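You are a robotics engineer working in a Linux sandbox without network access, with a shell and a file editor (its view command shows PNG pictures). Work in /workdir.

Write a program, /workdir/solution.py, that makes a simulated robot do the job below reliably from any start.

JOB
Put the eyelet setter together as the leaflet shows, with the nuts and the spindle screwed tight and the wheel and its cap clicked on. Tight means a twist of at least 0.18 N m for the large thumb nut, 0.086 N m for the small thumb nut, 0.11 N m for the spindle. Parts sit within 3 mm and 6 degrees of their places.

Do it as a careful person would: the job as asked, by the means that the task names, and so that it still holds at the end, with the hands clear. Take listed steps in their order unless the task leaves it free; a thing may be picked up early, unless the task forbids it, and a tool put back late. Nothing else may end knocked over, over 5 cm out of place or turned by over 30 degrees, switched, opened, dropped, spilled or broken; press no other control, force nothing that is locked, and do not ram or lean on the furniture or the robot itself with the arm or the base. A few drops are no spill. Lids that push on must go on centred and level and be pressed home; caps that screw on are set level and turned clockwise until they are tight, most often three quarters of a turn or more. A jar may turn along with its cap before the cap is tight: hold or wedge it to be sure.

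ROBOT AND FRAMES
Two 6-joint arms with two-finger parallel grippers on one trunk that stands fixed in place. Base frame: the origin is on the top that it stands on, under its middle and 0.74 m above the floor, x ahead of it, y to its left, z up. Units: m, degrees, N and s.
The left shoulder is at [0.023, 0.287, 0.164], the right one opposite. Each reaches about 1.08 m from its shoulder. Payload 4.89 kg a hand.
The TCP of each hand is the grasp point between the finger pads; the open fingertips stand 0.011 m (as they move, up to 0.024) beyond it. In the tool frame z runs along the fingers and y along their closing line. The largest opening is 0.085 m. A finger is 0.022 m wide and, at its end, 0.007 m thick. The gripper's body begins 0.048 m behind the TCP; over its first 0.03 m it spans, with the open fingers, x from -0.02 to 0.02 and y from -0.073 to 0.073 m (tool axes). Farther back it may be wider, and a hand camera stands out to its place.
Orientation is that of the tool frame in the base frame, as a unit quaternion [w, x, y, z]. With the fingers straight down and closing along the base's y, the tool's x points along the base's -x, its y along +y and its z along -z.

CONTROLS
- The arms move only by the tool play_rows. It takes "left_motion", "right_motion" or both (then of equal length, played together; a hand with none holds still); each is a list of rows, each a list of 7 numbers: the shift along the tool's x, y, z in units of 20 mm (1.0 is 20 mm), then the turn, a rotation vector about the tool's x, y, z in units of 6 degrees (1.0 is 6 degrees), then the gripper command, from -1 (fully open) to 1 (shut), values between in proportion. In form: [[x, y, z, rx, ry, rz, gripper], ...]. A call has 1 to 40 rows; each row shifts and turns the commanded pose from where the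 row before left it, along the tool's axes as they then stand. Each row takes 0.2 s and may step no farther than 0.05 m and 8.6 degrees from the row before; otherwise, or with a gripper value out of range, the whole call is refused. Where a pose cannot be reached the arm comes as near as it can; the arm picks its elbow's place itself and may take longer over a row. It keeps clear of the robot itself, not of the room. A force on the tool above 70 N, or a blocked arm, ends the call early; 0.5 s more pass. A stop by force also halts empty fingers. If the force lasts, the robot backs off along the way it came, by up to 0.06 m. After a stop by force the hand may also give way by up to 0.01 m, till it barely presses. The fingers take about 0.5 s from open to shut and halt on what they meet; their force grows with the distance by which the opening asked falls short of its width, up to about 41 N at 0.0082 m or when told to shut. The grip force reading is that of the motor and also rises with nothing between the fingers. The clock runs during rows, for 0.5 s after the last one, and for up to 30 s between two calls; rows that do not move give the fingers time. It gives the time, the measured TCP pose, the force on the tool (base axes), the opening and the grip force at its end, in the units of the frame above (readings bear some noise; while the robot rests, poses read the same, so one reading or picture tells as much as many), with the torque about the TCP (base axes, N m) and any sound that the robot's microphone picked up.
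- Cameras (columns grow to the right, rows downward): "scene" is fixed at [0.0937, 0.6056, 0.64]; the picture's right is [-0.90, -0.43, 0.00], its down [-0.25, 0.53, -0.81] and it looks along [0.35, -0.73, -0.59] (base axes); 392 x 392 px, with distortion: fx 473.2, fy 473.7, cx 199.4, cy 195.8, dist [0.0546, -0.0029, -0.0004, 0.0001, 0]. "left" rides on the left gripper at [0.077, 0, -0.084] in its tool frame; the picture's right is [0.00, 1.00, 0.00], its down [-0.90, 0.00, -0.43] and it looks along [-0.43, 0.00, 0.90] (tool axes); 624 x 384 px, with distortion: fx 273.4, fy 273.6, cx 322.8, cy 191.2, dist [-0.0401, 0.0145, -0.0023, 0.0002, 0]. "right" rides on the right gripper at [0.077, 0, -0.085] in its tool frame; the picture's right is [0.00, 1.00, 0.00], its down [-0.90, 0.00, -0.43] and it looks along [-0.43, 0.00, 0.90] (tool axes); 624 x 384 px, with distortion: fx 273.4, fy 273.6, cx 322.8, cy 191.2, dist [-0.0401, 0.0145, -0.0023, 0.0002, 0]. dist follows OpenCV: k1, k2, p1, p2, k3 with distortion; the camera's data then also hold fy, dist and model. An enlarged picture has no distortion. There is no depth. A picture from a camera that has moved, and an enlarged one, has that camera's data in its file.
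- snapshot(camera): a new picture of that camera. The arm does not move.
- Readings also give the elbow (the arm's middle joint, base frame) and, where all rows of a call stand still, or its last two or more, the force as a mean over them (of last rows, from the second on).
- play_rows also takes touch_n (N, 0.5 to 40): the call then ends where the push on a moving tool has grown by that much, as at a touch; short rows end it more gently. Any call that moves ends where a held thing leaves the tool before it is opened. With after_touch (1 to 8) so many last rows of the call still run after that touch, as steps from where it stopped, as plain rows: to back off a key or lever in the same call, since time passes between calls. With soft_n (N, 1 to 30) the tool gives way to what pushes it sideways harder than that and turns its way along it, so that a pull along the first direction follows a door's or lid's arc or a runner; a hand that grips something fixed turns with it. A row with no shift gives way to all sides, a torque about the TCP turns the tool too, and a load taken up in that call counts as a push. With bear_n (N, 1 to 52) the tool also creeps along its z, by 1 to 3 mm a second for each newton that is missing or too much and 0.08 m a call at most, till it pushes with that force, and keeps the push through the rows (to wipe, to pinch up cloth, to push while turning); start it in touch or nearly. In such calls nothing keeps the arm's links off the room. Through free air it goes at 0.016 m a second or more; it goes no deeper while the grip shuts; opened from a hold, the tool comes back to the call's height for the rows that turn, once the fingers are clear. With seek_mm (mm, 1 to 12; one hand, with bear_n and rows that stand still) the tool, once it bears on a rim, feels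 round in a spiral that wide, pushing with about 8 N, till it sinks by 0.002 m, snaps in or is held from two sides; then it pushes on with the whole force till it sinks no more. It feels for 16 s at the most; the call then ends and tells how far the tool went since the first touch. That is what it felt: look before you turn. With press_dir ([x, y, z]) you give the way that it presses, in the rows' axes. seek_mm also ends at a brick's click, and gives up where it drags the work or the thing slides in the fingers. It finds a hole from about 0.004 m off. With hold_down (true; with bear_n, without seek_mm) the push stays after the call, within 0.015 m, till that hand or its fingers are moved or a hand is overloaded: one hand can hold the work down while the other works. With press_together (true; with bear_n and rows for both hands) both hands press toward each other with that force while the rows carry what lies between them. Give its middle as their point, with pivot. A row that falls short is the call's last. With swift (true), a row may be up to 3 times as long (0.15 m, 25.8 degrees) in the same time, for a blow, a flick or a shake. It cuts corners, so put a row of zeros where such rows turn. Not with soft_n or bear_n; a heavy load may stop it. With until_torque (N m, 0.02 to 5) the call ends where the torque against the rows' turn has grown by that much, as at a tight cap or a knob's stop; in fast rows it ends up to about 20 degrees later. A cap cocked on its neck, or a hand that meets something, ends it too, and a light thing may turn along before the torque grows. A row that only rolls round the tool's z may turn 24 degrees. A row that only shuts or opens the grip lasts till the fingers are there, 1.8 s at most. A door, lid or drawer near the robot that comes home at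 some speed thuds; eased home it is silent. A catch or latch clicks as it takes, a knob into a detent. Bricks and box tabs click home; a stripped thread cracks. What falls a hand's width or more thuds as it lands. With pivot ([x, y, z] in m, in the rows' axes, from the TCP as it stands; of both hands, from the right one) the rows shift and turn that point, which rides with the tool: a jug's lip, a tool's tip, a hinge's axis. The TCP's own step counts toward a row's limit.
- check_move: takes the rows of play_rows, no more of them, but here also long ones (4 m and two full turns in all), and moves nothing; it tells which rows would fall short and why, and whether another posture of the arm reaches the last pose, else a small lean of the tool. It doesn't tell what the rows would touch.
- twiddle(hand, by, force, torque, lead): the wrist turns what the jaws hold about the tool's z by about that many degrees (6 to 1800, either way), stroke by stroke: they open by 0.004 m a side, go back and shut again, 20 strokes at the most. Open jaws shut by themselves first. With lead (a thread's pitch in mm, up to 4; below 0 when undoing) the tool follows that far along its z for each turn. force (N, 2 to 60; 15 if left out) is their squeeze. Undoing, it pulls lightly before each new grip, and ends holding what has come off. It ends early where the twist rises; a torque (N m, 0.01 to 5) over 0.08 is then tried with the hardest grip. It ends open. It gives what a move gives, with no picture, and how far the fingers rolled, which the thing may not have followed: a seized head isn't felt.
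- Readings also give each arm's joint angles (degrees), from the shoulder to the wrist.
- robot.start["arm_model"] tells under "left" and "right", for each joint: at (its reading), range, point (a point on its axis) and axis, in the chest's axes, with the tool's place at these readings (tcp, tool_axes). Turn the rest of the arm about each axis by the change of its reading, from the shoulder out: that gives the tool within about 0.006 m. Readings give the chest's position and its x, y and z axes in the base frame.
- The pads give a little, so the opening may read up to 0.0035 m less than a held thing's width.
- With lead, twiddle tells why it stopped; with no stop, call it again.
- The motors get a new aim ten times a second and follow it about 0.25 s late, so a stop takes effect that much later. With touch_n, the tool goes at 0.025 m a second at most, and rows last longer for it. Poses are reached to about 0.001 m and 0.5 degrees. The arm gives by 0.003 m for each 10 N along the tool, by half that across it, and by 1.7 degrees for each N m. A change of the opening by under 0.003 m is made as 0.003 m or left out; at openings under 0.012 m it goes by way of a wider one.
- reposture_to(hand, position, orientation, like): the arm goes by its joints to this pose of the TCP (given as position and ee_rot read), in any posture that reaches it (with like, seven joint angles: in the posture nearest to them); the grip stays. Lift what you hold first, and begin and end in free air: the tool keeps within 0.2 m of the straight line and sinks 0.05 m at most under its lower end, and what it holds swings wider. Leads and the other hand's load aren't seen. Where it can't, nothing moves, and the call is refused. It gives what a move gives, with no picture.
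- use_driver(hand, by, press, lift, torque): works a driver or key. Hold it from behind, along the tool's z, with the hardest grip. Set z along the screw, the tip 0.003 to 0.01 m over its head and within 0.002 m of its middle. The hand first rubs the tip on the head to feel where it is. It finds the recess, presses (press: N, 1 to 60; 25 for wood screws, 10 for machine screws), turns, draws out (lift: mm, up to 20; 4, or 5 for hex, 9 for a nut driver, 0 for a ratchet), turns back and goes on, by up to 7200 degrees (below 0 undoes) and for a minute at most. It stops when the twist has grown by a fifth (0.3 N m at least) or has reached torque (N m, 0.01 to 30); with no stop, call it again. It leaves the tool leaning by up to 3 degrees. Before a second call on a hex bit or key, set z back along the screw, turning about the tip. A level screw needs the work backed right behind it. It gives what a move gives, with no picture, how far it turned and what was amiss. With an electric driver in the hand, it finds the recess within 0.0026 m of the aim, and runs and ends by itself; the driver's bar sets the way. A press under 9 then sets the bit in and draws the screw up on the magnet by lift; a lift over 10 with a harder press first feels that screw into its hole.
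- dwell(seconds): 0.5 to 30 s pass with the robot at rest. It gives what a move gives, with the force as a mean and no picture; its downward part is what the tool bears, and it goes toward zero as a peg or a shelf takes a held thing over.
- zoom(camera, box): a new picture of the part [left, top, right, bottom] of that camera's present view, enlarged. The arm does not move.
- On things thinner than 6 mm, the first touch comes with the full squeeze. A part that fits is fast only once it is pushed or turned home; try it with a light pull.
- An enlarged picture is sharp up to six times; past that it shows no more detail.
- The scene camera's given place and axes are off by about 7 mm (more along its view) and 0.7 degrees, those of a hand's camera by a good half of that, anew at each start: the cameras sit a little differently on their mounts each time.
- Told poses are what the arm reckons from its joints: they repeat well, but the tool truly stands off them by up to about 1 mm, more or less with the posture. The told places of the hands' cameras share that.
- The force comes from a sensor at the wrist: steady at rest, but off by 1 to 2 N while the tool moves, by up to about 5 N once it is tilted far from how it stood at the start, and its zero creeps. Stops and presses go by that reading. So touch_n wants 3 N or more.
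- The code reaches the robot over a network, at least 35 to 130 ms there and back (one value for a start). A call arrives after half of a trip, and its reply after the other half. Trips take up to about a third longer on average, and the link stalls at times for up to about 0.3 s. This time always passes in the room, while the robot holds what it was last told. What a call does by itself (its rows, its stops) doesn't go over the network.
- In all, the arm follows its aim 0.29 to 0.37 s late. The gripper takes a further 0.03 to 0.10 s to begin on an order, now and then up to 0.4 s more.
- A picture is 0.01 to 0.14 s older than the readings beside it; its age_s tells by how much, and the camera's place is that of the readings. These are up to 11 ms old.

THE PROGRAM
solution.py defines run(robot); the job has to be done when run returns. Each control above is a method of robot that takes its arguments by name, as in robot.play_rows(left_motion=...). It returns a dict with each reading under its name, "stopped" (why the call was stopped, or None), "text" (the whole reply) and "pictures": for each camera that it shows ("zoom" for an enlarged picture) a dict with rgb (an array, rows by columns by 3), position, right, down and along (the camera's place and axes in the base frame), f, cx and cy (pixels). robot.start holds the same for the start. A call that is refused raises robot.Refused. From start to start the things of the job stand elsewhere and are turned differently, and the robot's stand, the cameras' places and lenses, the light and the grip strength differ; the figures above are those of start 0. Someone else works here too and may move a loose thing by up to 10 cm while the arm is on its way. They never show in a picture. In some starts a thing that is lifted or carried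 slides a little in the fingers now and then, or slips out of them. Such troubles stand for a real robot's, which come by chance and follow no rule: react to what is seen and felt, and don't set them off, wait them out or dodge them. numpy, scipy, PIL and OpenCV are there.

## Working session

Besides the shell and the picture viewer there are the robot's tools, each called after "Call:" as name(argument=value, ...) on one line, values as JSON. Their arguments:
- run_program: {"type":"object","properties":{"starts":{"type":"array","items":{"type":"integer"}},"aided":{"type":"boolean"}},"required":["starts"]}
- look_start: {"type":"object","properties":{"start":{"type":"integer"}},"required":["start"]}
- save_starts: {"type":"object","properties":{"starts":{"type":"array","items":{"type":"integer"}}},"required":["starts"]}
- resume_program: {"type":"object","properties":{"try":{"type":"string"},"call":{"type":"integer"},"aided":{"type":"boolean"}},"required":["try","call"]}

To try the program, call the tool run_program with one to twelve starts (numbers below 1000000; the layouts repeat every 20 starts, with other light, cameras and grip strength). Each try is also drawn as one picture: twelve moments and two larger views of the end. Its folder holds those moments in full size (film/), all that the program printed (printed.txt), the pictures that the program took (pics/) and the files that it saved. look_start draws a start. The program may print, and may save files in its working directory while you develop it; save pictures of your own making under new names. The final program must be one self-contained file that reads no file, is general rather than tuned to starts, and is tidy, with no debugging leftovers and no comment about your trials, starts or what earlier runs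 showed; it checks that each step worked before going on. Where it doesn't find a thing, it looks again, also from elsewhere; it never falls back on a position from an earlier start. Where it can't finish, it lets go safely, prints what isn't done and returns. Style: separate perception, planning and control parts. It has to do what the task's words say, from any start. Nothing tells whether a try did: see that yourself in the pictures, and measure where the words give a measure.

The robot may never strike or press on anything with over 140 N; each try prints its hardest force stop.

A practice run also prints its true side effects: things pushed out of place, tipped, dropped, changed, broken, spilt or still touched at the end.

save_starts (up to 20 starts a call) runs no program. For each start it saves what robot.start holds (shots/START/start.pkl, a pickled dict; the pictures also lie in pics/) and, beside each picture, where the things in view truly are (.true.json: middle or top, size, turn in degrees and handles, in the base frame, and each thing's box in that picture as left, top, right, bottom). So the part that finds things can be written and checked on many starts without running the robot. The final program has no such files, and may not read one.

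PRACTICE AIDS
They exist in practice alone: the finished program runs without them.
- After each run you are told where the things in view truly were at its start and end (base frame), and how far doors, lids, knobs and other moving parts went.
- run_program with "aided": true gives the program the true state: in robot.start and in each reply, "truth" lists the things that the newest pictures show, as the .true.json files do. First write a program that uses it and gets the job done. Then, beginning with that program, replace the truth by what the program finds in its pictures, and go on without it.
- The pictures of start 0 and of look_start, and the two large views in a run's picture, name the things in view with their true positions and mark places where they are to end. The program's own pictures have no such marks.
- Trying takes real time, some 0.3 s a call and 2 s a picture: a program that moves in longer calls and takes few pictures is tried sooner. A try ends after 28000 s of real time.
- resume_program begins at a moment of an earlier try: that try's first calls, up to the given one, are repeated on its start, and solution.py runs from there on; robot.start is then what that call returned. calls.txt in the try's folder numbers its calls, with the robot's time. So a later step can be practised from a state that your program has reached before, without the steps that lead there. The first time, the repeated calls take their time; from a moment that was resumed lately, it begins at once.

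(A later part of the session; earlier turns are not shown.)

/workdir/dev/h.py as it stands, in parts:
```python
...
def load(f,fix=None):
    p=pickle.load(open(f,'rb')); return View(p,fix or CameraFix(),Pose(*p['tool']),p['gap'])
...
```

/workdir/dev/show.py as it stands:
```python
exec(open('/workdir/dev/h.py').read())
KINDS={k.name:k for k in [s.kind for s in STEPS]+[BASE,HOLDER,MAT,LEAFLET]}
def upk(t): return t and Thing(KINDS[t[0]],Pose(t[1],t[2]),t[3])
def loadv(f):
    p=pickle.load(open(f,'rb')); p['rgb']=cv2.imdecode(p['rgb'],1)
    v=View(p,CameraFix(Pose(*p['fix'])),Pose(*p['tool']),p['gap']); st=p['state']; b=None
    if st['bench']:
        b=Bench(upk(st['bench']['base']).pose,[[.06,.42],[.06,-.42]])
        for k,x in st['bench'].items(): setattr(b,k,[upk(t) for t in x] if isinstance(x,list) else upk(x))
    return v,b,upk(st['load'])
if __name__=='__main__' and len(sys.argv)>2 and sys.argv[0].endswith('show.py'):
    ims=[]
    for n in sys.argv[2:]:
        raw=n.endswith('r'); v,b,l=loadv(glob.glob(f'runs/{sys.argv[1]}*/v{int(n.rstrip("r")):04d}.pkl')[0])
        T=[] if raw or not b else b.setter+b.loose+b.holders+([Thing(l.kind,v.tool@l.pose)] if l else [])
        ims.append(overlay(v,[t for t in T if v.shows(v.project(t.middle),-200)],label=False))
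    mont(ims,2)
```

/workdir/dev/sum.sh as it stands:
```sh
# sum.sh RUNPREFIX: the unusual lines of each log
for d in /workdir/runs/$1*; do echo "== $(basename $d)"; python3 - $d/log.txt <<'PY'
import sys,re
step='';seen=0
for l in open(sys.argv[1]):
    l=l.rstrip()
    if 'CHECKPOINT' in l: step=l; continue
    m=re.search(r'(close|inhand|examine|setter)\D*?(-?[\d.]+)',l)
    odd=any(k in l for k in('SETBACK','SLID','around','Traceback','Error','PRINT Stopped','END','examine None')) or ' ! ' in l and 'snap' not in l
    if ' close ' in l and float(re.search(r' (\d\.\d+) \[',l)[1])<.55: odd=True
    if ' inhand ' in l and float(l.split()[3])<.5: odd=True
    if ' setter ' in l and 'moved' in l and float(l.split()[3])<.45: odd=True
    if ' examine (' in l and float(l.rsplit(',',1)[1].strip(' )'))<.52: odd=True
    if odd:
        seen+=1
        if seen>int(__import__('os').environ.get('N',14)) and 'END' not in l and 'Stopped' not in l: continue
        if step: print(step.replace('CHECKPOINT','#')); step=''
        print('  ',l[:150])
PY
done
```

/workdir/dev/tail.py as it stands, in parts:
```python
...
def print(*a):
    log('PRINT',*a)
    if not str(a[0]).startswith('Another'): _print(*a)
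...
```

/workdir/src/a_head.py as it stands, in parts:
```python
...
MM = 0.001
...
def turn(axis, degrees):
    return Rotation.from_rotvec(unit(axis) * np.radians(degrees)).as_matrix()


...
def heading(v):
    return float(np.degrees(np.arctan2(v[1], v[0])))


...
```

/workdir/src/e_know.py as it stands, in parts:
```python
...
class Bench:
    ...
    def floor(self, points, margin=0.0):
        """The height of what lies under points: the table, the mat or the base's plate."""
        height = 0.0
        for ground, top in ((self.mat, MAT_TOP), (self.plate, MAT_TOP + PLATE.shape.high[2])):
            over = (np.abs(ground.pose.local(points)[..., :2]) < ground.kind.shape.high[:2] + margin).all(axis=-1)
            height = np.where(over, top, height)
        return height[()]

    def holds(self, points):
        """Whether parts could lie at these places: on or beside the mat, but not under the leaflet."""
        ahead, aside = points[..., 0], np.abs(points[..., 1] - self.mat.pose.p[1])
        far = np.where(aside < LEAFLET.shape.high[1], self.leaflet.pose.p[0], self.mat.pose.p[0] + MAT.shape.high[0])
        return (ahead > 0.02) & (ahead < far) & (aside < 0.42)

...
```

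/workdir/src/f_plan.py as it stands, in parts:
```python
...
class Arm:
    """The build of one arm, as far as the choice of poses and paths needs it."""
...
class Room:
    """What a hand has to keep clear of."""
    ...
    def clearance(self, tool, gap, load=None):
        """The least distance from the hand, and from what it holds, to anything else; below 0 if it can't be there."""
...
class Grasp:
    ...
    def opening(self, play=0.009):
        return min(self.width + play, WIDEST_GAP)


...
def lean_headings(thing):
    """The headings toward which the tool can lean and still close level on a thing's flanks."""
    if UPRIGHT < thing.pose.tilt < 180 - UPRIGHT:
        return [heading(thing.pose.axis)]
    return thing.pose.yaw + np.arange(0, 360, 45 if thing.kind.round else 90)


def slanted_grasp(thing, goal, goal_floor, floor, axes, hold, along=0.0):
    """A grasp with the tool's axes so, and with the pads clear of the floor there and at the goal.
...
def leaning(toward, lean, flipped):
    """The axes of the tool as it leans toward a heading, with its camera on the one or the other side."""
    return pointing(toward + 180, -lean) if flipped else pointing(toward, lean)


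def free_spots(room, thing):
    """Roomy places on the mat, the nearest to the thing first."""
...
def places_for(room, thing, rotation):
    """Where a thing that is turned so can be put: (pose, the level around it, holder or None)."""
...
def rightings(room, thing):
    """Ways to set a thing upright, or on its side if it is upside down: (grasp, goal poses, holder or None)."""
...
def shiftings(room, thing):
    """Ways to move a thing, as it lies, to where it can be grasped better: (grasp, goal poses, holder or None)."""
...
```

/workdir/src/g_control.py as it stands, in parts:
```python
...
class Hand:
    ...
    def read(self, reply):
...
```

Call:
run_program(starts=[78,79,80,81,82,83,84,85,86,87,88,89])

```text
start 78: the simulator could not run this start; take another

start 79: the program ran to its end; ended at 1371 s after 780 calls; force stops 0; side effects: none; picture: runs/043_start79/film.png
truly, at the start (base frame, m): lower die middle [0.48, 0.095, 0.037], turned -90.0 degrees; cloth fence middle [0.253, -0.009, 0.016], turned -43.0 degrees; return spring middle [0.45, 0.28, 0.029], turned -96.0 degrees; buffer middle [0.325, 0.224, 0.015], turned 10.0 degrees; return spring middle [0.455, -0.341, 0.029], turned 86.0 degrees; buffer middle [0.323, -0.157, 0.015], turned 127.0 degrees; ram plate middle [0.39, 0.195, 0.016], turned -88.0 degrees; top punch middle [0.414, 0.098, 0.028], turned -15.0 degrees; yoke middle [0.345, -0.307, 0.016], turned -76.0 degrees; large thumb nut middle [0.096, 0.043, 0.007], turned 115.0 degrees; large thumb nut middle [0.265, -0.175, 0.016], turned 90.0 degrees; small thumb nut middle [0.459, 0.201, 0.016], turned -32.0 degrees; spindle middle [0.428, -0.29, 0.022], turned -57.0 degrees; hand wheel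 middle [0.54, 0.232, 0.02], turned -88.0 degrees; hub cap middle [0.486, -0.138, 0.015], turned 159.0 degrees; leaflet middle [0.634, -0.04, 0.142], turned -90.0 degrees
truly, at the end (base frame, m): lower die middle [0.368, -0.041, 0.031], turned -105.0 degrees; cloth fence middle [0.416, -0.041, 0.038], turned -90.0 degrees; return spring middle [0.368, -0.089, 0.051], turned -143.0 degrees; buffer middle [0.368, -0.089, 0.091], turned -19.0 degrees; return spring middle [0.367, 0.008, 0.051], turned 147.0 degrees; ram plate middle [0.368, -0.041, 0.078], turned -90.0 degrees; top punch middle [0.368, -0.041, 0.078], turned -33.0 degrees; yoke middle [0.367, -0.04, 0.113], turned 90.0 degrees; large thumb nut middle [0.368, -0.088, 0.127], turned 116.0 degrees; large thumb nut middle [0.368, 0.008, 0.127], turned -112.0 degrees; small thumb nut middle [0.416, -0.06, 0.052], turned -128.0 degrees; hand wheel middle [0.367, -0.04, 0.151], turned -119.0 degrees; hub cap middle [0.367, -0.04, 0.162], turned 110.0 degrees
The eyelet setter is put together.

start 80: the simulator could not run this start; take another

start 81: the program ran to its end; ended at 1187 s after 679 calls; force stops 0; side effects: none; picture: runs/043_start81/film.png
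truly, at the start (base frame, m): lower die middle [0.48, -0.005, 0.037], turned -90.0 degrees; cloth fence middle [0.27, -0.14, 0.016], turned -87.0 degrees; return spring middle [0.529, 0.17, 0.029], turned -144.0 degrees; buffer middle [0.314, 0.138, 0.015], turned -177.0 degrees; return spring middle [0.286, -0.364, 0.029], turned -135.0 degrees; buffer middle [0.279, -0.234, 0.015], turned 70.0 degrees; ram plate middle [0.371, 0.015, 0.016], turned 173.0 degrees; top punch middle [0.325, -0.372, 0.028], turned 7.0 degrees; yoke middle [0.34, -0.452, 0.016], turned 152.0 degrees; large thumb nut middle [0.135, -0.051, 0.007], turned -27.0 degrees; large thumb nut middle [0.265, -0.275, 0.016], turned 90.0 degrees; small thumb nut middle [0.497, -0.203, 0.016], turned 6.0 degrees; spindle middle [0.467, -0.074, 0.022], turned 16.0 degrees; hand wheel middle [0.495, 0.085, 0.02], turned 90.0 degrees; hub cap middle [0.458, -0.395, 0.015], turned -32.0 degrees; leaflet middle [0.634, -0.14, 0.142], turned -90.0 degrees
truly, at the end (base frame, m): lower die middle [0.368, -0.14, 0.031], turned -75.0 degrees; cloth fence middle [0.416, -0.14, 0.038], turned -90.0 degrees; return spring middle [0.368, -0.187, 0.051], turned -172.0 degrees; buffer middle [0.368, -0.188, 0.091], turned 168.0 degrees; return spring middle [0.369, -0.092, 0.051], turned -106.0 degrees; ram plate middle [0.368, -0.14, 0.078], turned 90.0 degrees; yoke middle [0.369, -0.14, 0.113], turned -90.0 degrees; large thumb nut middle [0.368, -0.188, 0.127], turned 37.0 degrees; large thumb nut middle [0.368, -0.092, 0.127], turned -88.0 degrees; small thumb nut middle [0.416, -0.16, 0.052], turned 68.0 degrees; spindle middle [0.369, -0.14, 0.126], turned -4.0 degrees; hand wheel middle [0.369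, -0.14, 0.151], turned 75.0 degrees; hub cap middle [0.369, -0.14, 0.162], turned -34.0 degrees
The eyelet setter is put together.

start 82: the program ran to its end; ended at 1297 s after 733 calls; force stops 0; side effects: none; picture: runs/043_start82/film.png
truly, at the start (base frame, m): lower die middle [0.48, 0.195, 0.037], turned -90.0 degrees; cloth fence middle [0.261, 0.046, 0.016], turned 9.0 degrees; return spring middle [0.296, 0.092, 0.029], turned -40.0 degrees; buffer middle [0.241, 0.33, 0.015], turned 26.0 degrees; return spring middle [0.443, -0.223, 0.029], turned 175.0 degrees; buffer middle [0.317, -0.051, 0.015], turned 50.0 degrees; ram plate middle [0.373, 0.299, 0.016], turned -96.0 degrees; top punch middle [0.388, -0.163, 0.028], turned -161.0 degrees; yoke middle [0.305, -0.248, 0.016], turned -87.0 degrees; large thumb nut middle [0.27, 0.263, 0.016], turned -154.0 degrees; large thumb nut middle [0.265, -0.075, 0.016], turned 90.0 degrees; small thumb nut middle [0.291, 0.158, 0.016], turned 180.0 degrees; spindle middle [0.461, -0.116, 0.022], turned 56.0 degrees; hand wheel middle [0.454, 0.335, 0.02], turned -140.0 degrees; hub cap middle [0.47, -0.014, 0.015], turned 71.0 degrees; setter base middle [0.38, 0.06, 0.071], turned -90.0 degrees
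truly, at the end (base frame, m): lower die middle [0.369, 0.059, 0.031], turned -120.0 degrees; cloth fence middle [0.417, 0.059, 0.038], turned -90.0 degrees; return spring middle [0.368, 0.107, 0.051], turned -40.0 degrees; return spring middle [0.369, 0.011, 0.051], turned -154.0 degrees; ram plate middle [0.369, 0.059, 0.078], turned 90.0 degrees; yoke middle [0.369, 0.059, 0.113], turned -90.0 degrees; large thumb nut middle [0.369, 0.011, 0.127], turned -38.0 degrees; large thumb nut middle [0.368, 0.107, 0.127], turned -115.0 degrees; hand wheel middle [0.369, 0.059, 0.151], turned -170.0 degrees; hub cap middle [0.369, 0.059, 0.162], turned -93.0 degrees
The eyelet setter is put together.

start 83: the simulator could not run this start; take another

start 84: the program ran to its end; ended at 1212 s after 650 calls; force stops 0; side effects: none; picture: runs/043_start84/film.png
truly, at the start (base frame, m): lower die middle [0.48, 0.095, 0.037], turned -90.0 degrees; cloth fence middle [0.274, -0.006, 0.016], turned -93.0 degrees; return spring middle [0.302, 0.246, 0.029], turned 49.0 degrees; buffer middle [0.434, -0.152, 0.015], turned 167.0 degrees; return spring middle [0.51, -0.024, 0.029], turned 136.0 degrees; buffer middle [0.261, -0.113, 0.015], turned 135.0 degrees; ram plate middle [0.363, 0.226, 0.016], turned -96.0 degrees; top punch middle [0.512, -0.096, 0.028], turned -115.0 degrees; yoke middle [0.292, -0.3, 0.016], turned -159.0 degrees; large thumb nut middle [0.241, 0.167, 0.016], turned -12.0 degrees; large thumb nut middle [0.318, -0.189, 0.016], turned 140.0 degrees; small thumb nut middle [0.256, 0.246, 0.016], turned 89.0 degrees; spindle middle [0.486, 0.024, 0.022], turned 150.0 degrees; hand wheel middle [0.45, 0.249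, 0.02], turned -93.0 degrees; hub cap middle [0.504, -0.139, 0.015], turned 99.0 degrees; leaflet middle [0.634, -0.04, 0.142], turned -90.0 degrees
truly, at the end (base frame, m): lower die middle [0.368, -0.041, 0.031], turned -105.0 degrees; cloth fence middle [0.416, -0.04, 0.038], turned -90.0 degrees; return spring middle [0.367, -0.088, 0.051], turned 18.0 degrees; return spring middle [0.368, 0.007, 0.051], turned 152.0 degrees; buffer middle [0.367, 0.008, 0.091], turned 150.0 degrees; ram plate middle [0.368, -0.041, 0.078], turned -90.0 degrees; top punch middle [0.368, -0.041, 0.078], turned -100.0 degrees; yoke middle [0.367, -0.04, 0.113], turned -90.0 degrees; large thumb nut middle [0.368, -0.088, 0.127], turned 123.0 degrees; large thumb nut middle [0.368, 0.008, 0.127], turned -42.0 degrees; small thumb nut middle [0.416, -0.06, 0.052], turned -1.0 degrees; spindle middle [0.367, -0.04, 0.126], turned -28.0 degrees; hand wheel middle [0.367, -0.04, 0.151], turned -138.0 degrees; hub cap middle [0.367, -0.04, 0.162], turned 87.0 degrees
The eyelet setter is put together.

start 85: the program ran to its end; ended at 1033 s after 586 calls; force stops 0; side effects: none; picture: runs/043_start85/film.png
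truly, at the start (base frame, m): lower die middle [0.48, 0.145, 0.037], turned -90.0 degrees; cloth fence middle [0.26, -0.029, 0.016], turned 88.0 degrees; return spring middle [0.456, -0.112, 0.029], turned -12.0 degrees; buffer middle [0.289, 0.131, 0.015], turned 162.0 degrees; return spring middle [0.377, -0.106, 0.029], turned -70.0 degrees; buffer middle [0.335, -0.125, 0.015], turned -90.0 degrees; ram plate middle [0.344, 0.254, 0.016], turned -33.0 degrees; top punch middle [0.4, -0.235, 0.028], turned -112.0 degrees; yoke middle [0.31, -0.205, 0.016], turned 3.0 degrees; large thumb nut middle [0.216, 0.237, 0.016], turned 176.0 degrees; large thumb nut middle [0.265, -0.125, 0.016], turned 90.0 degrees; small thumb nut middle [0.498, 0.327, 0.016], turned -69.0 degrees; spindle middle [0.287, -0.275, 0.022], turned 51.0 degrees; hand wheel middle [0.581, 0.28, 0.02], turned 30.0 degrees; hub cap middle [0.364, -0.303, 0.015], turned -68.0 degrees; leaflet middle [0.634, 0.01, 0.142], turned -90.0 degrees
truly, at the end (base frame, m): lower die middle [0.368, 0.01, 0.031], turned -120.0 degrees; cloth fence middle [0.416, 0.011, 0.038], turned -90.0 degrees; return spring middle [0.367, 0.058, 0.051], turned 62.0 degrees; buffer middle [0.289, 0.131, 0.015], turned 162.0 degrees; return spring middle [0.402, -0.176, 0.019], turned -160.0 degrees; buffer middle [0.335, -0.125, 0.015], turned -90.0 degrees; ram plate middle [0.344, 0.254, 0.016], turned -33.0 degrees; top punch middle [0.4, -0.235, 0.028], turned -112.0 degrees; yoke middle [0.31, -0.205, 0.016], turned 3.0 degrees; large thumb nut middle [0.216, 0.237, 0.016], turned 176.0 degrees; small thumb nut middle [0.416, -0.01, 0.052], turned 5.0 degrees; spindle middle [0.278, -0.268, 0.022],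 turned 140.0 degrees; hand wheel middle [0.581, 0.28, 0.02], turned 30.0 degrees; hub cap middle [0.364, -0.303, 0.015], turned -68.0 degrees
Stopped, since the return spring can't be taken. Not fitted: return spring, ram plate, buffer, buffer, top punch, yoke, large thumb nut, large thumb nut, spindle, hand wheel, hub cap.

start 86: the program ran to its end; ended at 1341 s after 730 calls; force stops 0; side effects: none; picture: runs/043_start86/film.png
truly, at the start (base frame, m): lower die middle [0.48, 0.245, 0.037], turned -90.0 degrees; cloth fence middle [0.217, 0.078, 0.016], turned -85.0 degrees; return spring middle [0.465, 0.029, 0.029], turned -128.0 degrees; buffer middle [0.487, 0.395, 0.015], turned 72.0 degrees; return spring middle [0.404, -0.149, 0.029], turned 59.0 degrees; buffer middle [0.285, 0.04, 0.015], turned 143.0 degrees; ram plate middle [0.303, 0.376, 0.016], turned 63.0 degrees; top punch middle [0.415, -0.067, 0.028], turned -26.0 degrees; yoke middle [0.347, -0.176, 0.016], turned -88.0 degrees; large thumb nut middle [0.154, 0.211, 0.007], turned 5.0 degrees; large thumb nut middle [0.265, -0.025, 0.016], turned 90.0 degrees; small thumb nut middle [0.319, 0.255, 0.016], turned -122.0 degrees; spindle middle [0.451, -0.033, 0.022], turned -40.0 degrees; hand wheel middle [0.561, 0.388, 0.02], turned -90.0 degrees; hub cap middle [0.503, -0.137, 0.015], turned -35.0 degrees; leaflet middle [0.634, 0.11, 0.142], turned -90.0 degrees
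truly, at the end (base frame, m): lower die middle [0.369, 0.111, 0.031], turned -135.0 degrees; cloth fence middle [0.417, 0.111, 0.038], turned -90.0 degrees; buffer middle [0.368, 0.063, 0.091], turned 26.0 degrees; ram plate middle [0.368, 0.111, 0.078], turned -90.0 degrees; yoke middle [0.369, 0.111, 0.113], turned -90.0 degrees; large thumb nut middle [0.369, 0.063, 0.127], turned 124.0 degrees; large thumb nut middle [0.369, 0.159, 0.127], turned -114.0 degrees; small thumb nut middle [0.417, 0.091, 0.052], turned -48.0 degrees; hand wheel middle [0.369, 0.111, 0.151], turned -89.0 degrees; hub cap middle [0.369, 0.111, 0.162], turned 56.0 degrees
The eyelet setter is put together.

start 87: the program ran to its end; ended at 1290 s after 759 calls; force stops 0; side effects: none; picture: runs/043_start87/film.png
truly, at the start (base frame, m): lower die middle [0.48, 0.195, 0.037], turned -90.0 degrees; cloth fence middle [0.222, 0.012, 0.016], turned -106.0 degrees; return spring middle [0.224, 0.316, 0.029], turned 3.0 degrees; buffer middle [0.292, 0.22, 0.015], turned 47.0 degrees; return spring middle [0.491, -0.001, 0.029], turned 104.0 degrees; buffer middle [0.29, 0.006, 0.015], turned 45.0 degrees; ram plate middle [0.411, 0.34, 0.016], turned 99.0 degrees; top punch middle [0.491, -0.193, 0.028], turned -148.0 degrees; yoke middle [0.3, -0.184, 0.016], turned -19.0 degrees; large thumb nut middle [0.162, 0.26, 0.007], turned -163.0 degrees; large thumb nut middle [0.265, -0.075, 0.016], turned 90.0 degrees; small thumb nut middle [0.31, 0.319, 0.016], turned 83.0 degrees; spindle middle [0.44, -0.229, 0.022], turned 67.0 degrees; hand wheel middle [0.508, 0.324, 0.02], turned 49.0 degrees; hub cap middle [0.42, -0.057, 0.015], turned -66.0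 degrees; leaflet middle [0.634, 0.06, 0.142], turned -90.0 degrees
truly, at the end (base frame, m): lower die middle [0.368, 0.06, 0.031], turned -120.0 degrees; cloth fence middle [0.416, 0.06, 0.038], turned -90.0 degrees; ram plate middle [0.368, 0.06, 0.078], turned 90.0 degrees; yoke middle [0.369, 0.06, 0.113], turned 90.0 degrees; large thumb nut middle [0.368, 0.012, 0.127], turned 71.0 degrees; large thumb nut middle [0.368, 0.108, 0.127], turned -118.0 degrees; small thumb nut middle [0.416, 0.04, 0.052], turned 138.0 degrees; hand wheel middle [0.369, 0.06, 0.151], turned 18.0 degrees; hub cap middle [0.369, 0.06, 0.162], turned -20.0 degrees
The eyelet setter is put together.

start 88: the program ran to its end; ended at 1360 s after 798 calls; force stops 0; side effects: none; picture: runs/043_start88/film.png
truly, at the start (base frame, m): lower die middle [0.48, 0.095, 0.037], turned -90.0 degrees; cloth fence middle [0.237, -0.085, 0.016], turned -1.0 degrees; return spring middle [0.291, 0.019, 0.029], turned -63.0 degrees; buffer middle [0.574, 0.238, 0.015], turned 91.0 degrees; return spring middle [0.476, -0.202, 0.029], turned 109.0 degrees; buffer middle [0.323, -0.152, 0.015], turned 109.0 degrees; ram plate middle [0.354, 0.272, 0.016], turned -94.0 degrees; top punch middle [0.534, -0.306, 0.028], turned -42.0 degrees; yoke middle [0.326, -0.265, 0.016], turned 172.0 degrees; large thumb nut middle [0.126, 0.123, 0.007], turned 175.0 degrees; large thumb nut middle [0.265, -0.175, 0.016], turned 90.0 degrees; small thumb nut middle [0.327, 0.124, 0.016], turned 50.0 degrees; spindle middle [0.306, -0.323, 0.022], turned 73.0 degrees; hand wheel middle [0.428, 0.253, 0.02], turned -147.0 degrees; hub cap middle [0.487, -0.283, 0.015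], turned -163.0 degrees; leaflet middle [0.634, -0.04, 0.142], turned -90.0 degrees
truly, at the end (base frame, m): lower die middle [0.368, -0.041, 0.031], turned -105.0 degrees; cloth fence middle [0.416, -0.04, 0.038], turned -90.0 degrees; return spring middle [0.368, 0.007, 0.051], turned -65.0 degrees; buffer middle [0.368, -0.088, 0.091], turned 114.0 degrees; return spring middle [0.368, -0.088, 0.051], turned 64.0 degrees; ram plate middle [0.368, -0.041, 0.078], turned 90.0 degrees; yoke middle [0.368, -0.04, 0.113], turned -90.0 degrees; large thumb nut middle [0.368, -0.088, 0.127], turned -34.0 degrees; large thumb nut middle [0.368, 0.008, 0.127], turned -113.0 degrees; small thumb nut middle [0.416, -0.06, 0.052], turned -32.0 degrees; hand wheel middle [0.368, -0.04, 0.151], turned 168.0 degrees; hub cap middle [0.368, -0.04, 0.162], turned -58.0 degrees
The eyelet setter is put together.

start 89: the program ran to its end; ended at 1326 s after 740 calls; force stops 0; side effects: none; picture: runs/043_start89/film.png
truly, at the start (base frame, m): lower die middle [0.43, 0.095, 0.037], turned -90.0 degrees; cloth fence middle [0.197, -0.005, 0.016], turned -31.0 degrees; return spring middle [0.358, 0.272, 0.029], turned -136.0 degrees; buffer middle [0.447, 0.148, 0.015], turned -82.0 degrees; return spring middle [0.399, -0.334, 0.029], turned -179.0 degrees; buffer middle [0.26, -0.17, 0.015], turned 28.0 degrees; ram plate middle [0.192, 0.234, 0.016], turned 34.0 degrees; top punch middle [0.457, -0.18, 0.028], turned -63.0 degrees; yoke middle [0.278, -0.296, 0.016], turned -33.0 degrees; large thumb nut middle [0.096, 0.061, 0.007], turned -72.0 degrees; large thumb nut middle [0.215, -0.175, 0.016], turned 90.0 degrees; small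 thumb nut middle [0.334, 0.099, 0.016], turned -141.0 degrees; spindle middle [0.52, -0.285, 0.022], turned -152.0 degrees; hand wheel middle [0.433, 0.222, 0.02], turned 161.0 degrees; hub cap middle [0.451, -0.31, 0.015], turned -89.0 degrees; leaflet middle [0.584, -0.04, 0.142], turned -90.0 degrees
truly, at the end (base frame, m): lower die middle [0.318, -0.04, 0.031], turned -105.0 degrees; cloth fence middle [0.366, -0.04, 0.038], turned -90.0 degrees; return spring middle [0.318, -0.088, 0.051], turned 180.0 degrees; return spring middle [0.317, 0.008, 0.051], turned -121.0 degrees; ram plate middle [0.318, -0.04, 0.078], turned -90.0 degrees; yoke middle [0.318, -0.04, 0.113], turned 90.0 degrees; large thumb nut middle [0.318, -0.088, 0.127], turned 109.0 degrees; large thumb nut middle [0.318, 0.008, 0.127], turned -113.0 degrees; small thumb nut middle [0.366, -0.06, 0.052], turned 160.0 degrees; hand wheel middle [0.318, -0.04, 0.151], turned 131.0 degrees; hub cap middle [0.318, -0.04, 0.162], turned -31.0 degrees
The eyelet setter is put together.
```

```bash
cd /workdir; grep -n "" runs/043_start85/log.txt | sed -n '/CHECKPOINT 4/,$p' | cut -c1-200 | head -70
```

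```text
77:[250 392] CHECKPOINT 4 return spring
78:[254 396]  close return spring 0.69 [ 406.9 -194.1   19.1] t90.1 y-62 moved [-1.4  -0.5  -0.01]
79:[258 402]  close return spring 0.68 [ 406.9 -194.4   19.1] t90.1 y-62 moved [-0.13 -0.34 -0.  ]
80:[262 407]  close return spring 0.69 [ 407.  -194.4   19.1] t90.1 y-62 moved [ 0.09 -0.04 -0.  ]
81:[268 421]  close return spring 0.61 [ 407.5 -195.4   19.1] t90.1 y-63 moved [ 0.78 -0.9  -0.  ]
82:[274 435]  close return spring 0.75 [ 407.5 -195.5   19.1] t90.1 y-63 moved [-0.21 -0.15 -0.  ]
83:[278 441]  close return spring 0.74 [ 407.6 -195.3   19.1] t90.1 y-64 moved [ 0.07  0.15 -0.  ]
84:[282 445]  close return spring 0.74 [ 407.5 -195.4   19.1] t90.2 y-64 moved [ 0.    0.01 -0.  ]
85:[288 459]  close return spring 0.63 [ 407.2 -195.5   19.1] t90.2 y-65 moved [ 0.06 -0.01 -0.  ]
86:[288 459] SETBACK the return spring can't be taken
87:[288 459] PRINT Another attempt, since the return spring can't be taken.
88:[296 476]  close return spring 0.74 [ 407.4 -195.5   19.1] t90.2 y-65 moved [-0.21 -0.12 -0.  ]
89:[300 481]  close return spring 0.75 [ 407.4 -195.5   19.1] t90.2 y-65 moved [-0.08  0.01 -0.  ]
90:[304 486]  close return spring 0.74 [ 407.9 -195.3   19.1] t90.2 y-65 moved [ 0.43  0.17 -0.  ]
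91:[310 500]  close return spring 0.63 [ 407.4 -195.8   19.1] t90.2 y-67 moved [ 0.08 -0.34 -0.  ]
92:[316 514]  close return spring 0.74 [ 407.8 -195.1   19.1] t90.2 y-65 moved [-0.22  0.45 -0.  ]
93:[320 520]  close return spring 0.74 [ 407.7 -195.3   19.1] t90.2 y-66 moved [ 0.06 -0.08 -0.  ]
94:[324 526]  close return spring 0.73 [ 407.7 -195.3   19.1] t90.2 y-66 moved [ 0.03 -0.02 -0.  ]
95:[330 540]  close return spring 0.61 [ 407.4 -195.5   19.1] t90.2 y-67 moved [ 0.04 -0.06 -0.  ]
96:[330 540] SETBACK the return spring can't be taken
97:[330 540] PRINT Another attempt, since the return spring can't be taken.
98:[338 558]  close return spring 0.75 [ 407.7 -195.2   19.1] t90.2 y-66 moved [-0.09  0.12 -0.  ]
99:[342 564]  close return spring 0.74 [ 407.7 -195.1   19.1] t90.3 y-67 moved [-0.02  0.1  -0.  ]
100:[346 570]  close return spring 0.74 [ 407.7 -195.1   19.1] t90.3 y-67 moved [-0.01  0.02 -0.  ]
101:[352 585]  close return spring 0.61 [ 407.2 -195.8   19.1] t90.3 y-69 moved [ 0.13 -0.51 -0.  ]
102:[358 600]  close return spring 0.73 [ 407.7 -195.5   19.1] t90.3 y-67 moved [-0.08  0.15 -0.  ]
103:[362 605]  close return spring 0.74 [ 407.4 -195.2   19.1] t90.3 y-67 moved [-0.29  0.23 -0.  ]
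104:[366 611]  close return spring 0.75 [ 407.4 -195.2   19.1] t90.3 y-67 moved [ 0.06  0.02 -0.  ]
105:[372 626]  close return spring 0.64 [ 407.2 -195.8   19.1] t90.3 y-69 moved [ 0.16 -0.43 -0.  ]
106:[372 626] SETBACK the return spring can't be taken
107:[372 626] PRINT Another attempt, since the return spring can't be taken.
108:[380 643]  close return spring 0.74 [ 407.6 -195.6   19.1] t90.3 y-67 moved [-0.03  0.11 -0.  ]
109:[384 649]  close return spring 0.74 [ 407.4 -195.5   19.1] t90.3 y-68 moved [-0.24  0.04 -0.  ]
110:[388 656]  close return spring 0.74 [ 407.3 -195.5   19.1] t90.3 y-68 moved [-0.01  0.02 -0.  ]
111:[394 670]  close return spring 0.63 [ 408.3 -195.1   19.1] t90.3 y-67 moved [ 0.72  0.34 -0.01]
112:[400 684]  close return spring 0.74 [ 407.6 -195.5   19.1] t90.3 y-68 moved [-0.54 -0.4  -0.  ]
113:[404 690]  close return spring 0.74 [ 407.5 -195.4   19.1] t90.3 y-68 moved [ 0.03  0.15 -0.  ]
114:[408 696]  close return spring 0.74 [ 407.5 -195.4   19.1] t90.4 y-68 moved [-0.06 -0.03 -0.  ]
115:[414 710]  close return spring 0.62 [ 408.5 -195.2   19.1] t90.4 y-67 moved [ 0.74  0.15 -0.01]
116:[414 710] SETBACK the return spring can't be taken
117:[414 710] PRINT Another attempt, since the return spring can't be taken.
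118:[422 727]  close return spring 0.74 [ 407.6 -195.7   19.1] t90.4 y-68 moved [-0.63 -0.4  -0.  ]
119:[426 733]  close return spring 0.74 [ 407.7 -195.4   19.1] t90.4 y-68 moved [ 0.12  0.25 -0.  ]
120:[430 738]  close return spring 0.75 [ 407.8 -195.4   19.1] t90.4 y-68 moved [-0.02 -0.01 -0.  ]
121:[436 752]  close return spring 0.63 [ 408.6 -195.1   19.1] t90.4 y-68 moved [ 0.7   0.31 -0.01]
122:[442 767]  close return spring 0.75 [ 407.8 -195.5   19.1] t90.4 y-68 moved [-0.67 -0.38 -0.  ]
123:[446 772]  close return spring 0.74 [ 407.8 -195.4   19.1] t90.4 y-68 moved [ 0.02  0.07 -0.  ]
124:[450 777]  close return spring 0.74 [ 407.8 -195.4   19.1] t90.4 y-68 moved [ 0.    0.02 -0.  ]
125:[456 791]  close return spring 0.63 [ 408.7 -195.2   19.1] t90.4 y-68 moved [ 0.73  0.13 -0.01]
126:[456 791] SETBACK the return spring can't be taken
127:[456 791] PRINT Another attempt, since the return spring can't be taken.
128:[464 807]  close return spring 0.73 [ 407.7 -195.3   19.1] t90.4 y-68 moved [-0.89 -0.08 -0.  ]
129:[468 812]  close return spring 0.74 [ 407.5 -195.5   19.1] t90.4 y-68 moved [-0.14 -0.11 -0.  ]
130:[472 817]  close return spring 0.75 [ 407.4 -195.5   19.1] t90.4 y-69 moved [-0.01  0.   -0.  ]
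131:[478 831]  close return spring 0.62 [ 408.5 -195.2   19.1] t90.4 y-68 moved [ 0.85  0.16 -0.01]
132:[484 844]  close return spring 0.76 [ 407.6 -195.    19.1] t90.4 y-69 moved [-0.71  0.31 -0.  ]
133:[488 849]  close return spring 0.74 [ 407.4 -195.3   19.1] t90.4 y-69 moved [-0.16 -0.34 -0.  ]
134:[492 854]  close return spring 0.76 [ 407.8 -195.1   19.1] t90.5 y-69 moved [ 0.28  0.24 -0.  ]
135:[498 867]  close return spring 0.62 [ 408.5 -195.    19.1] t90.4 y-68 moved [ 0.46 -0.02 -0.01]
136:[498 867] SETBACK the return spring can't be taken
137:[498 867] PRINT Another attempt, since the return spring can't be taken.
138:[506 883]  close return spring 0.75 [ 407.4 -195.7   19.1] t90.5 y-69 moved [-0.74 -0.59 -0.  ]
139:[510 888]  close return spring 0.75 [ 407.5 -195.1   19.1] t90.5 y-69 moved [ 0.04  0.55 -0.  ]
140:[514 894]  close return spring 0.75 [ 407.5 -195.3   19.1] t90.5 y-69 moved [-0.05 -0.16 -0.  ]
141:[520 907]  close return spring 0.63 [ 408.3 -195.2   19.1] t90.5 y-68 moved [ 0.69  0.02 -0.01]
142:[526 921]  close return spring 0.75 [ 407.6 -195.5   19.1] t90.5 y-69 moved [-0.54 -0.25 -0.  ]
143:[530 926]  close return spring 0.75 [ 407.6 -195.4   19.1] t90.5 y-69 moved [ 0.02  0.12 -0.  ]
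144:[534 931]  close return spring 0.74 [ 407.4 -195.2   19.1] t90.5 y-69 moved [-0.22  0.19 -0.  ]
145:[540 944]  close return spring 0.63 [ 408.6 -195.1   19. ] t90.5 y-68 moved [ 1.04  0.02 -0.01]
146:[540 944] SETBACK the return spring can't be taken
```

```bash
cd /workdir && for s in 79 81 82 84 86 87 88 89; do N=7 sh dev/sum.sh 043_start$s; done 2>&1 | cut -c1-130; ls runs/043_start78 runs/043_start80 runs/043_start83 2>&1 | head -20
```

```text
== 043_start79
[191 312] # 3 return spring
   [210 340]  inhand 0.6 SLID [0.45 5.42 0.6 ]
[339 555] # 8 top punch
   [353 573]    ! play_rows stopped in row 1 (left hand): the held thing left the tool; the commanded pose is now the measured one
   [353 573] SETBACK the top punch slipped from the fingers
   [367 588]  around ('[413.2  96.5   9.7] t0.3 y0', 0.67)
   [379 604]    ! play_rows stopped in row 4 (left hand): the held thing left the tool; the commanded pose is now the measured one
   [379 604] SETBACK the top punch slipped from the fingers
   [393 619]  around ('[413.4  96.4   9.4] t0.3 y2', 0.67)
[742 1312] # 14 hub cap
   [780 1371] END
== 043_start81
[508 881] # 12 spindle
   [512 886]  close spindle 0.3 [432.1 -84.1  21.8] t89.9 y20 moved [-9.03 -1.25 -0.01]
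   [524 898]  around ('[491.5 -55.4  22.2] t90.1 y16', 0.65)
   [557 955]  inhand 0.39
[644 1137] # 14 hub cap
   [679 1187] END
== 043_start82
[224 363] # 4 return spring
   [246 401]  inhand 0.61 SLID [ 0.1  -0.13 -1.4 ]
[255 413] # 5 ram plate
   [274 441]  inhand 0.45
[535 944] # 12 spindle
   [541 955]  close spindle 0.37 [ 440.6 -146.9   21.9] t90.1 y-125 moved [-5.76 -6.78  0.01]
   [553 966]  around ('[467.9 -88.   22. ] t90.0 y60', 0.7)
   [584 1016]  inhand 0.43
[692 1238] # 14 hub cap
   [733 1297] END
== 043_start84
[462 871] # 12 spindle
   [466 876]  close spindle 0.25 [461.8  38.2  21.8] t89.8 y-35 moved [-1.02 -0.9   0.  ]
   [478 888]  around ('[456.1  28.1  22.1] t90.3 y-136', 0.51)
   [509 936]  inhand 0.37
[564 1077] # 13 hand wheel
   [614 1155]  examine (array([ 0.1, -0.3, -0. ]), 0.51)
[614 1155] # 14 hub cap
   [650 1212] END
== 043_start86
[528 970] # 12 spindle
   [534 982]  close spindle 0.24 [423.6 -10.1  21.9] t90.0 y-39 moved [-6.05  3.69 -0.  ]
   [546 994]  around ('[466.  -58.   21.9] t90.1 y-39', 0.71)
   [558 1015]  inhand 0.49
[694 1284] # 14 hub cap
   [730 1341] END
== 043_start87
[219 359] # 4 return spring
   [223 363]  close return spring 0.4 [223.1 314.9   8.8] t0.1 y-0 moved [-1.08 -1.62 -0.  ]
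   [237 377]  around ('[224.1 315.7   8.5] t1.3 y-6', 0.72)
[310 487] # 6 buffer
   [320 500]    ! play_rows stopped in row 1 (left hand): the held thing left the tool; the commanded pose is now the measured one
[466 769] # 11 large thumb nut
   [481 792] SETBACK the large thumb nut wasn't where the jaws closed
   [488 798]  close large thumb nut 0.07 [163.6 257.4  13.9] t179.9 y-0 moved [ 1.61 -1.74 -0.  ]
   [501 810]  around ('[ 68.2 274.9  -0.2] t0.2 y-0', 0.65)
[566 959] # 12 spindle
   [572 970]  close spindle 0.35 [ 449.4 -203.3   21.9] t89.9 y-112 moved [-0.98  0.28  0.  ]
[725 1236] # 14 hub cap
   [759 1290] END
== 043_start88
[114 130] # 2 small thumb nut
   [131 151]  inhand 0.95 SLID [-0.15  0.   -0.2 ]
[191 303] # 3 return spring
   [195 308]  close return spring 0.48 [290.6  19.6   9. ] t0.1 y0 moved [ 0.35 -0.05 -0.  ]
   [207 319]  around ('[291.3  17.4   8.9] t0.5 y3', 0.55)
[320 508] # 7 buffer
   [326 520]  close buffer 0.23 [571.9 239.5   9. ] t0.0 y0 moved [-0.75  0.66  0.  ]
   [338 530]  around ('[575.1 236.8   9.4] t0.2 y8', 0.65)
   [348 546]    ! play_rows stopped in row 8 (left hand): the held thing left the tool; the commanded pose is now the measured one
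   [348 546] SETBACK the buffer slipped from the fingers
[762 1305] # 14 hub cap
   [798 1360] END
== 043_start89
[366 611] # 9 yoke
   [383 635]  inhand 0.75 SLID [0.45 1.72 0.4 ]
[400 663] # 10 large thumb nut
   [417 686]  inhand 0.5 SLID [ 0.  -0.2  0. ]
[459 798] # 11 large thumb nut
   [473 823]    ! play_rows stopped in row 2 (left hand): the held thing left the tool; the commanded pose is now the measured one
   [473 823] SETBACK the large thumb nut slipped from the fingers
   [487 839]  around ('[90.3 61.3  0.2] t0.1 y8', 0.75)
[542 973] # 12 spindle
   [548 984]  close spindle 0.26 [ 496.4 -296.6   21.8] t89.9 y27 moved [-0.97  0.67 -0.  ]
   [560 996]  around ('[ 500.6 -307.7   22.5] t90.1 y-151', 0.64)
[703 1269] # 14 hub cap
   [740 1326] END
runs/043_start78:
log.txt
pics
printed.txt
solution.py
v0005.pkl
v0006.pkl
v0009.pkl
v0012.pkl
v0015.pkl
v0018.pkl
v0022.pkl
v0023.pkl
v0027.pkl
v0028.pkl
v0032.pkl
v0033.pkl
v0038.pkl
v0041.pkl
v0044.pkl
```

```bash
cd /workdir && sed -n '/CHECKPOINT 3/,/CHECKPOINT 4/p' runs/043_start85/log.txt | cut -c1-200; for s in 78 80 83; do echo == $s; tail -n 4 runs/043_start$s/log.txt | cut -c1-200; cat runs/043_start$s/printed.txt | tail -n 3; ls -lt --time-style=full-iso runs/043_start$s | head -3 | tail -2; done; ls -l --time-style=full-iso runs/043_start8[1-9]/log.txt | cut -c25-; df -h . | tail -1
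```

```text
[193 313] CHECKPOINT 3 return spring
[199 324]  close return spring 0.68 [ 377.6 -105.1    9. ] t0.1 y1 moved [0.75 0.97 0.  ]
[204 332]   feel False r [  -1.4 -114.5   53.7] aim[-1.  -0.1  0.3] roll18 F[-0.1 -0.3  0.3] T[ 0.05 -0.03  0.02] gap40.8/0.0
[206 333]  jaws 0.12 off [-2.31  0.03 -0.  ]
[206 333] SETBACK the return spring wasn't where the jaws closed
[206 333] PRINT Another attempt, since the return spring wasn't where the jaws closed.
[212 340]  close return spring 0.11 [ 379.5 -104.1    9. ] t0.1 y1 moved [ 1.9   0.99 -0.  ]
[224 352] search: missing [] holders 3 new [('spring', 0.65, 89)]
[224 352]  around ('[ 408.9 -193.4   19.1] t90.1 y-59', 0.65)
[228 358]  close return spring 0.79 [ 457.  -111.6    9. ] t0.1 y0 moved [-0.01 -0.42 -0.01]
[233 365]   feel False r [  77.1 -121.7   53.8] aim[-0.   0.5  0.1] roll-52 F[-0.1 -0.1  0.2] T[0.04 0.   0.01] gap40.8/0.0
[235 366]  jaws 0.81 off [ 0.16  0.43 -0.  ]
[236 368]  picked r [  77.1 -121.6   74.2] aim[-0.   0.4 -0.2] roll-52 F[-0.1  0.3  0. ] T[-0.02 -0.02 -0.02] gap20.8/38.7 lean 0.16
[239 372]  setter 0.75 moved [0.32 1.13] 0.0
[241 374]  inhand 0.56
[244 386]   feel False r [-12.2  48.2  77.1] aim[ 0.2 -0.2  0.9] roll1 F[-0.1  0.  -0.1] T[ 0.02 -0.02 -0.01] gap20.8/38.9
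[250 392]  setter 0.64 moved [0.03 0.19] -0.09
[250 392]  examine (array([-0.1,  0.5,  0. ]), 0.73)
[250 392] CHECKPOINT 4 return spring
== 78
[18 18] calib [329.6 -90.7   9. ] t0.0 y0 0.69 [-3.2 -0.6  1.2] t0.2 y-0
[47 44] calib [331.  -89.4   9. ] t0.0 y0 0.61 [ 2.6 -3.4  1.3] t0.2 y-0
-rw-r--r-- 1 agent agent 281240 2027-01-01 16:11:08.117949212 +0000 v0062.pkl
drwxr-xr-x 2 agent agent   4096 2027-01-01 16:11:07.903293059 +0000 pics
== 80
[18 17] calib [ 379.9 -140.8    9. ] t0.0 y0 0.67 [-4.4 -1.7 -1.2] t0.2 y-0
[47 42] calib [ 379.9 -140.8    9. ] t0.0 y-0 0.68 [-3.1 -0.  -4.8] t0.2 y-0
-rw-r--r-- 1 agent agent 272960 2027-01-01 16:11:18.350841087 +0000 v0062.pkl
drwxr-xr-x 2 agent agent   4096 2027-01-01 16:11:18.219371078 +0000 pics
== 83
[18 18] calib [379.9 -39.    9. ] t0.0 y-0 0.67 [ 4.  -0.1  0.5] t0.1 y0
[47 44] calib [380.9 -39.    9. ] t0.0 y0 0.69 [3.1 2.1 0.4] t0.2 y-0
-rw-r--r-- 1 agent agent 252893 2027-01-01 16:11:08.541678036 +0000 v0062.pkl
drwxr-xr-x 2 agent agent   4096 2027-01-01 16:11:08.410082161 +0000 pics
 21470 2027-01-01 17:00:13.862964902 +0000 runs/043_start81/log.txt
 23181 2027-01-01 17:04:09.366974835 +0000 runs/043_start82/log.txt
   143 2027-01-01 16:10:59.854840306 +0000 runs/043_start83/log.txt
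 21532 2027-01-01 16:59:47.650963796 +0000 runs/043_start84/log.txt
 14150 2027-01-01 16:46:53.622931149 +0000 runs/043_start85/log.txt
 24083 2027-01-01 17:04:38.910976081 +0000 runs/043_start86/log.txt
 23997 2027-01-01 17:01:22.082967779 +0000 runs/043_start87/log.txt
 23568 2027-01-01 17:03:04.262972089 +0000 runs/043_start88/log.txt
 23936 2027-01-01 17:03:03.422972053 +0000 runs/043_start89/log.txt
/dev/vda        252G  6.1G   76G   8% /
```

```bash
cd /workdir && export OMP_NUM_THREADS=1; python3 dev/show.py 043_start85 254 268
```

```text
(no output)
```

View /workdir/pics/m1.png

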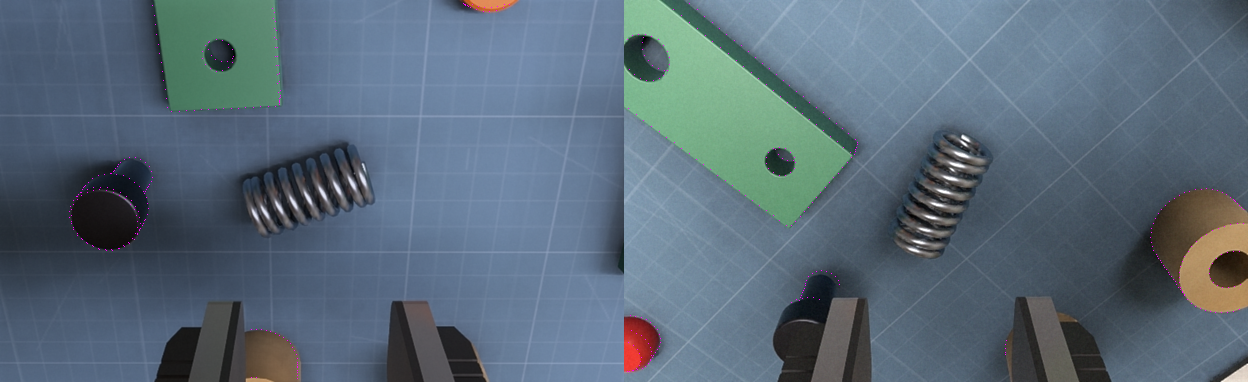

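```bash
cd /workdir && export OMP_NUM_THREADS=1; cat > /tmp/b.py <<'E'
import sys; sys.argv=['x']
exec(open('/workdir/dev/show.py').read())
v,b,l=loadv('runs/043_start85/v0254.pkl')
d=pickle.load(open('runs/043_start85/ck250.pkl','rb'))
arm=Arm(d['start'],'right')
t=[x for x in upk_list] if False else [upk(x) for x in d['bench']['loose'] if x[0]=='return spring'][0]
b.loose.append(t); print(t.middle,t.pose.tilt,heading(t.pose.axis))
room=Room(b,arm,[t])
print('spots',free_spots(room,t))
print('rightings',[(len(g)) for _,g,_ in rightings(room,t)])
pose=t.pose; floor=b.floor(t.middle)
for toward in lean_headings(t):
    places=places_for(room,t,turn(turn(Z,toward)@Y,-pose.tilt)@pose.R)
    for flipped,share in product((False,True),(.35,.45,.25)):
        goal,level,_=places[0]
        g=slanted_grasp(t,goal,level,floor,leaning(toward,share*pose.tilt,flipped),t.kind.holds[0])
        print(flipped,share,g and round(room.clearance(pose@g.tool,g.opening())/MM,1))
import time; t0=time.time()
print('shiftings',[(len(g)) for _,g,_ in islice(shiftings(room,t),12)],time.time()-t0)
E
python3 /tmp/b.py
```

```text
[ 0.40212682 -0.17510796  0.01907135] 90.10973856899153 110.17667106061506
spots [array([ 0.40974454, -0.14955815,  0.00901505]), array([ 0.46974146, -0.26955969,  0.00904059]), array([ 0.25974761, -0.02955432,  0.00897841]), array([ 0.40974556, -0.10955815,  0.00900901])]
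rightings []
False 0.35 1.0
False 0.45 -3.9
False 0.25 1.0
True 0.35 -4.9
True 0.45 -1000.0
True 0.25 -4.1
shiftings [] 2.042964220046997
```

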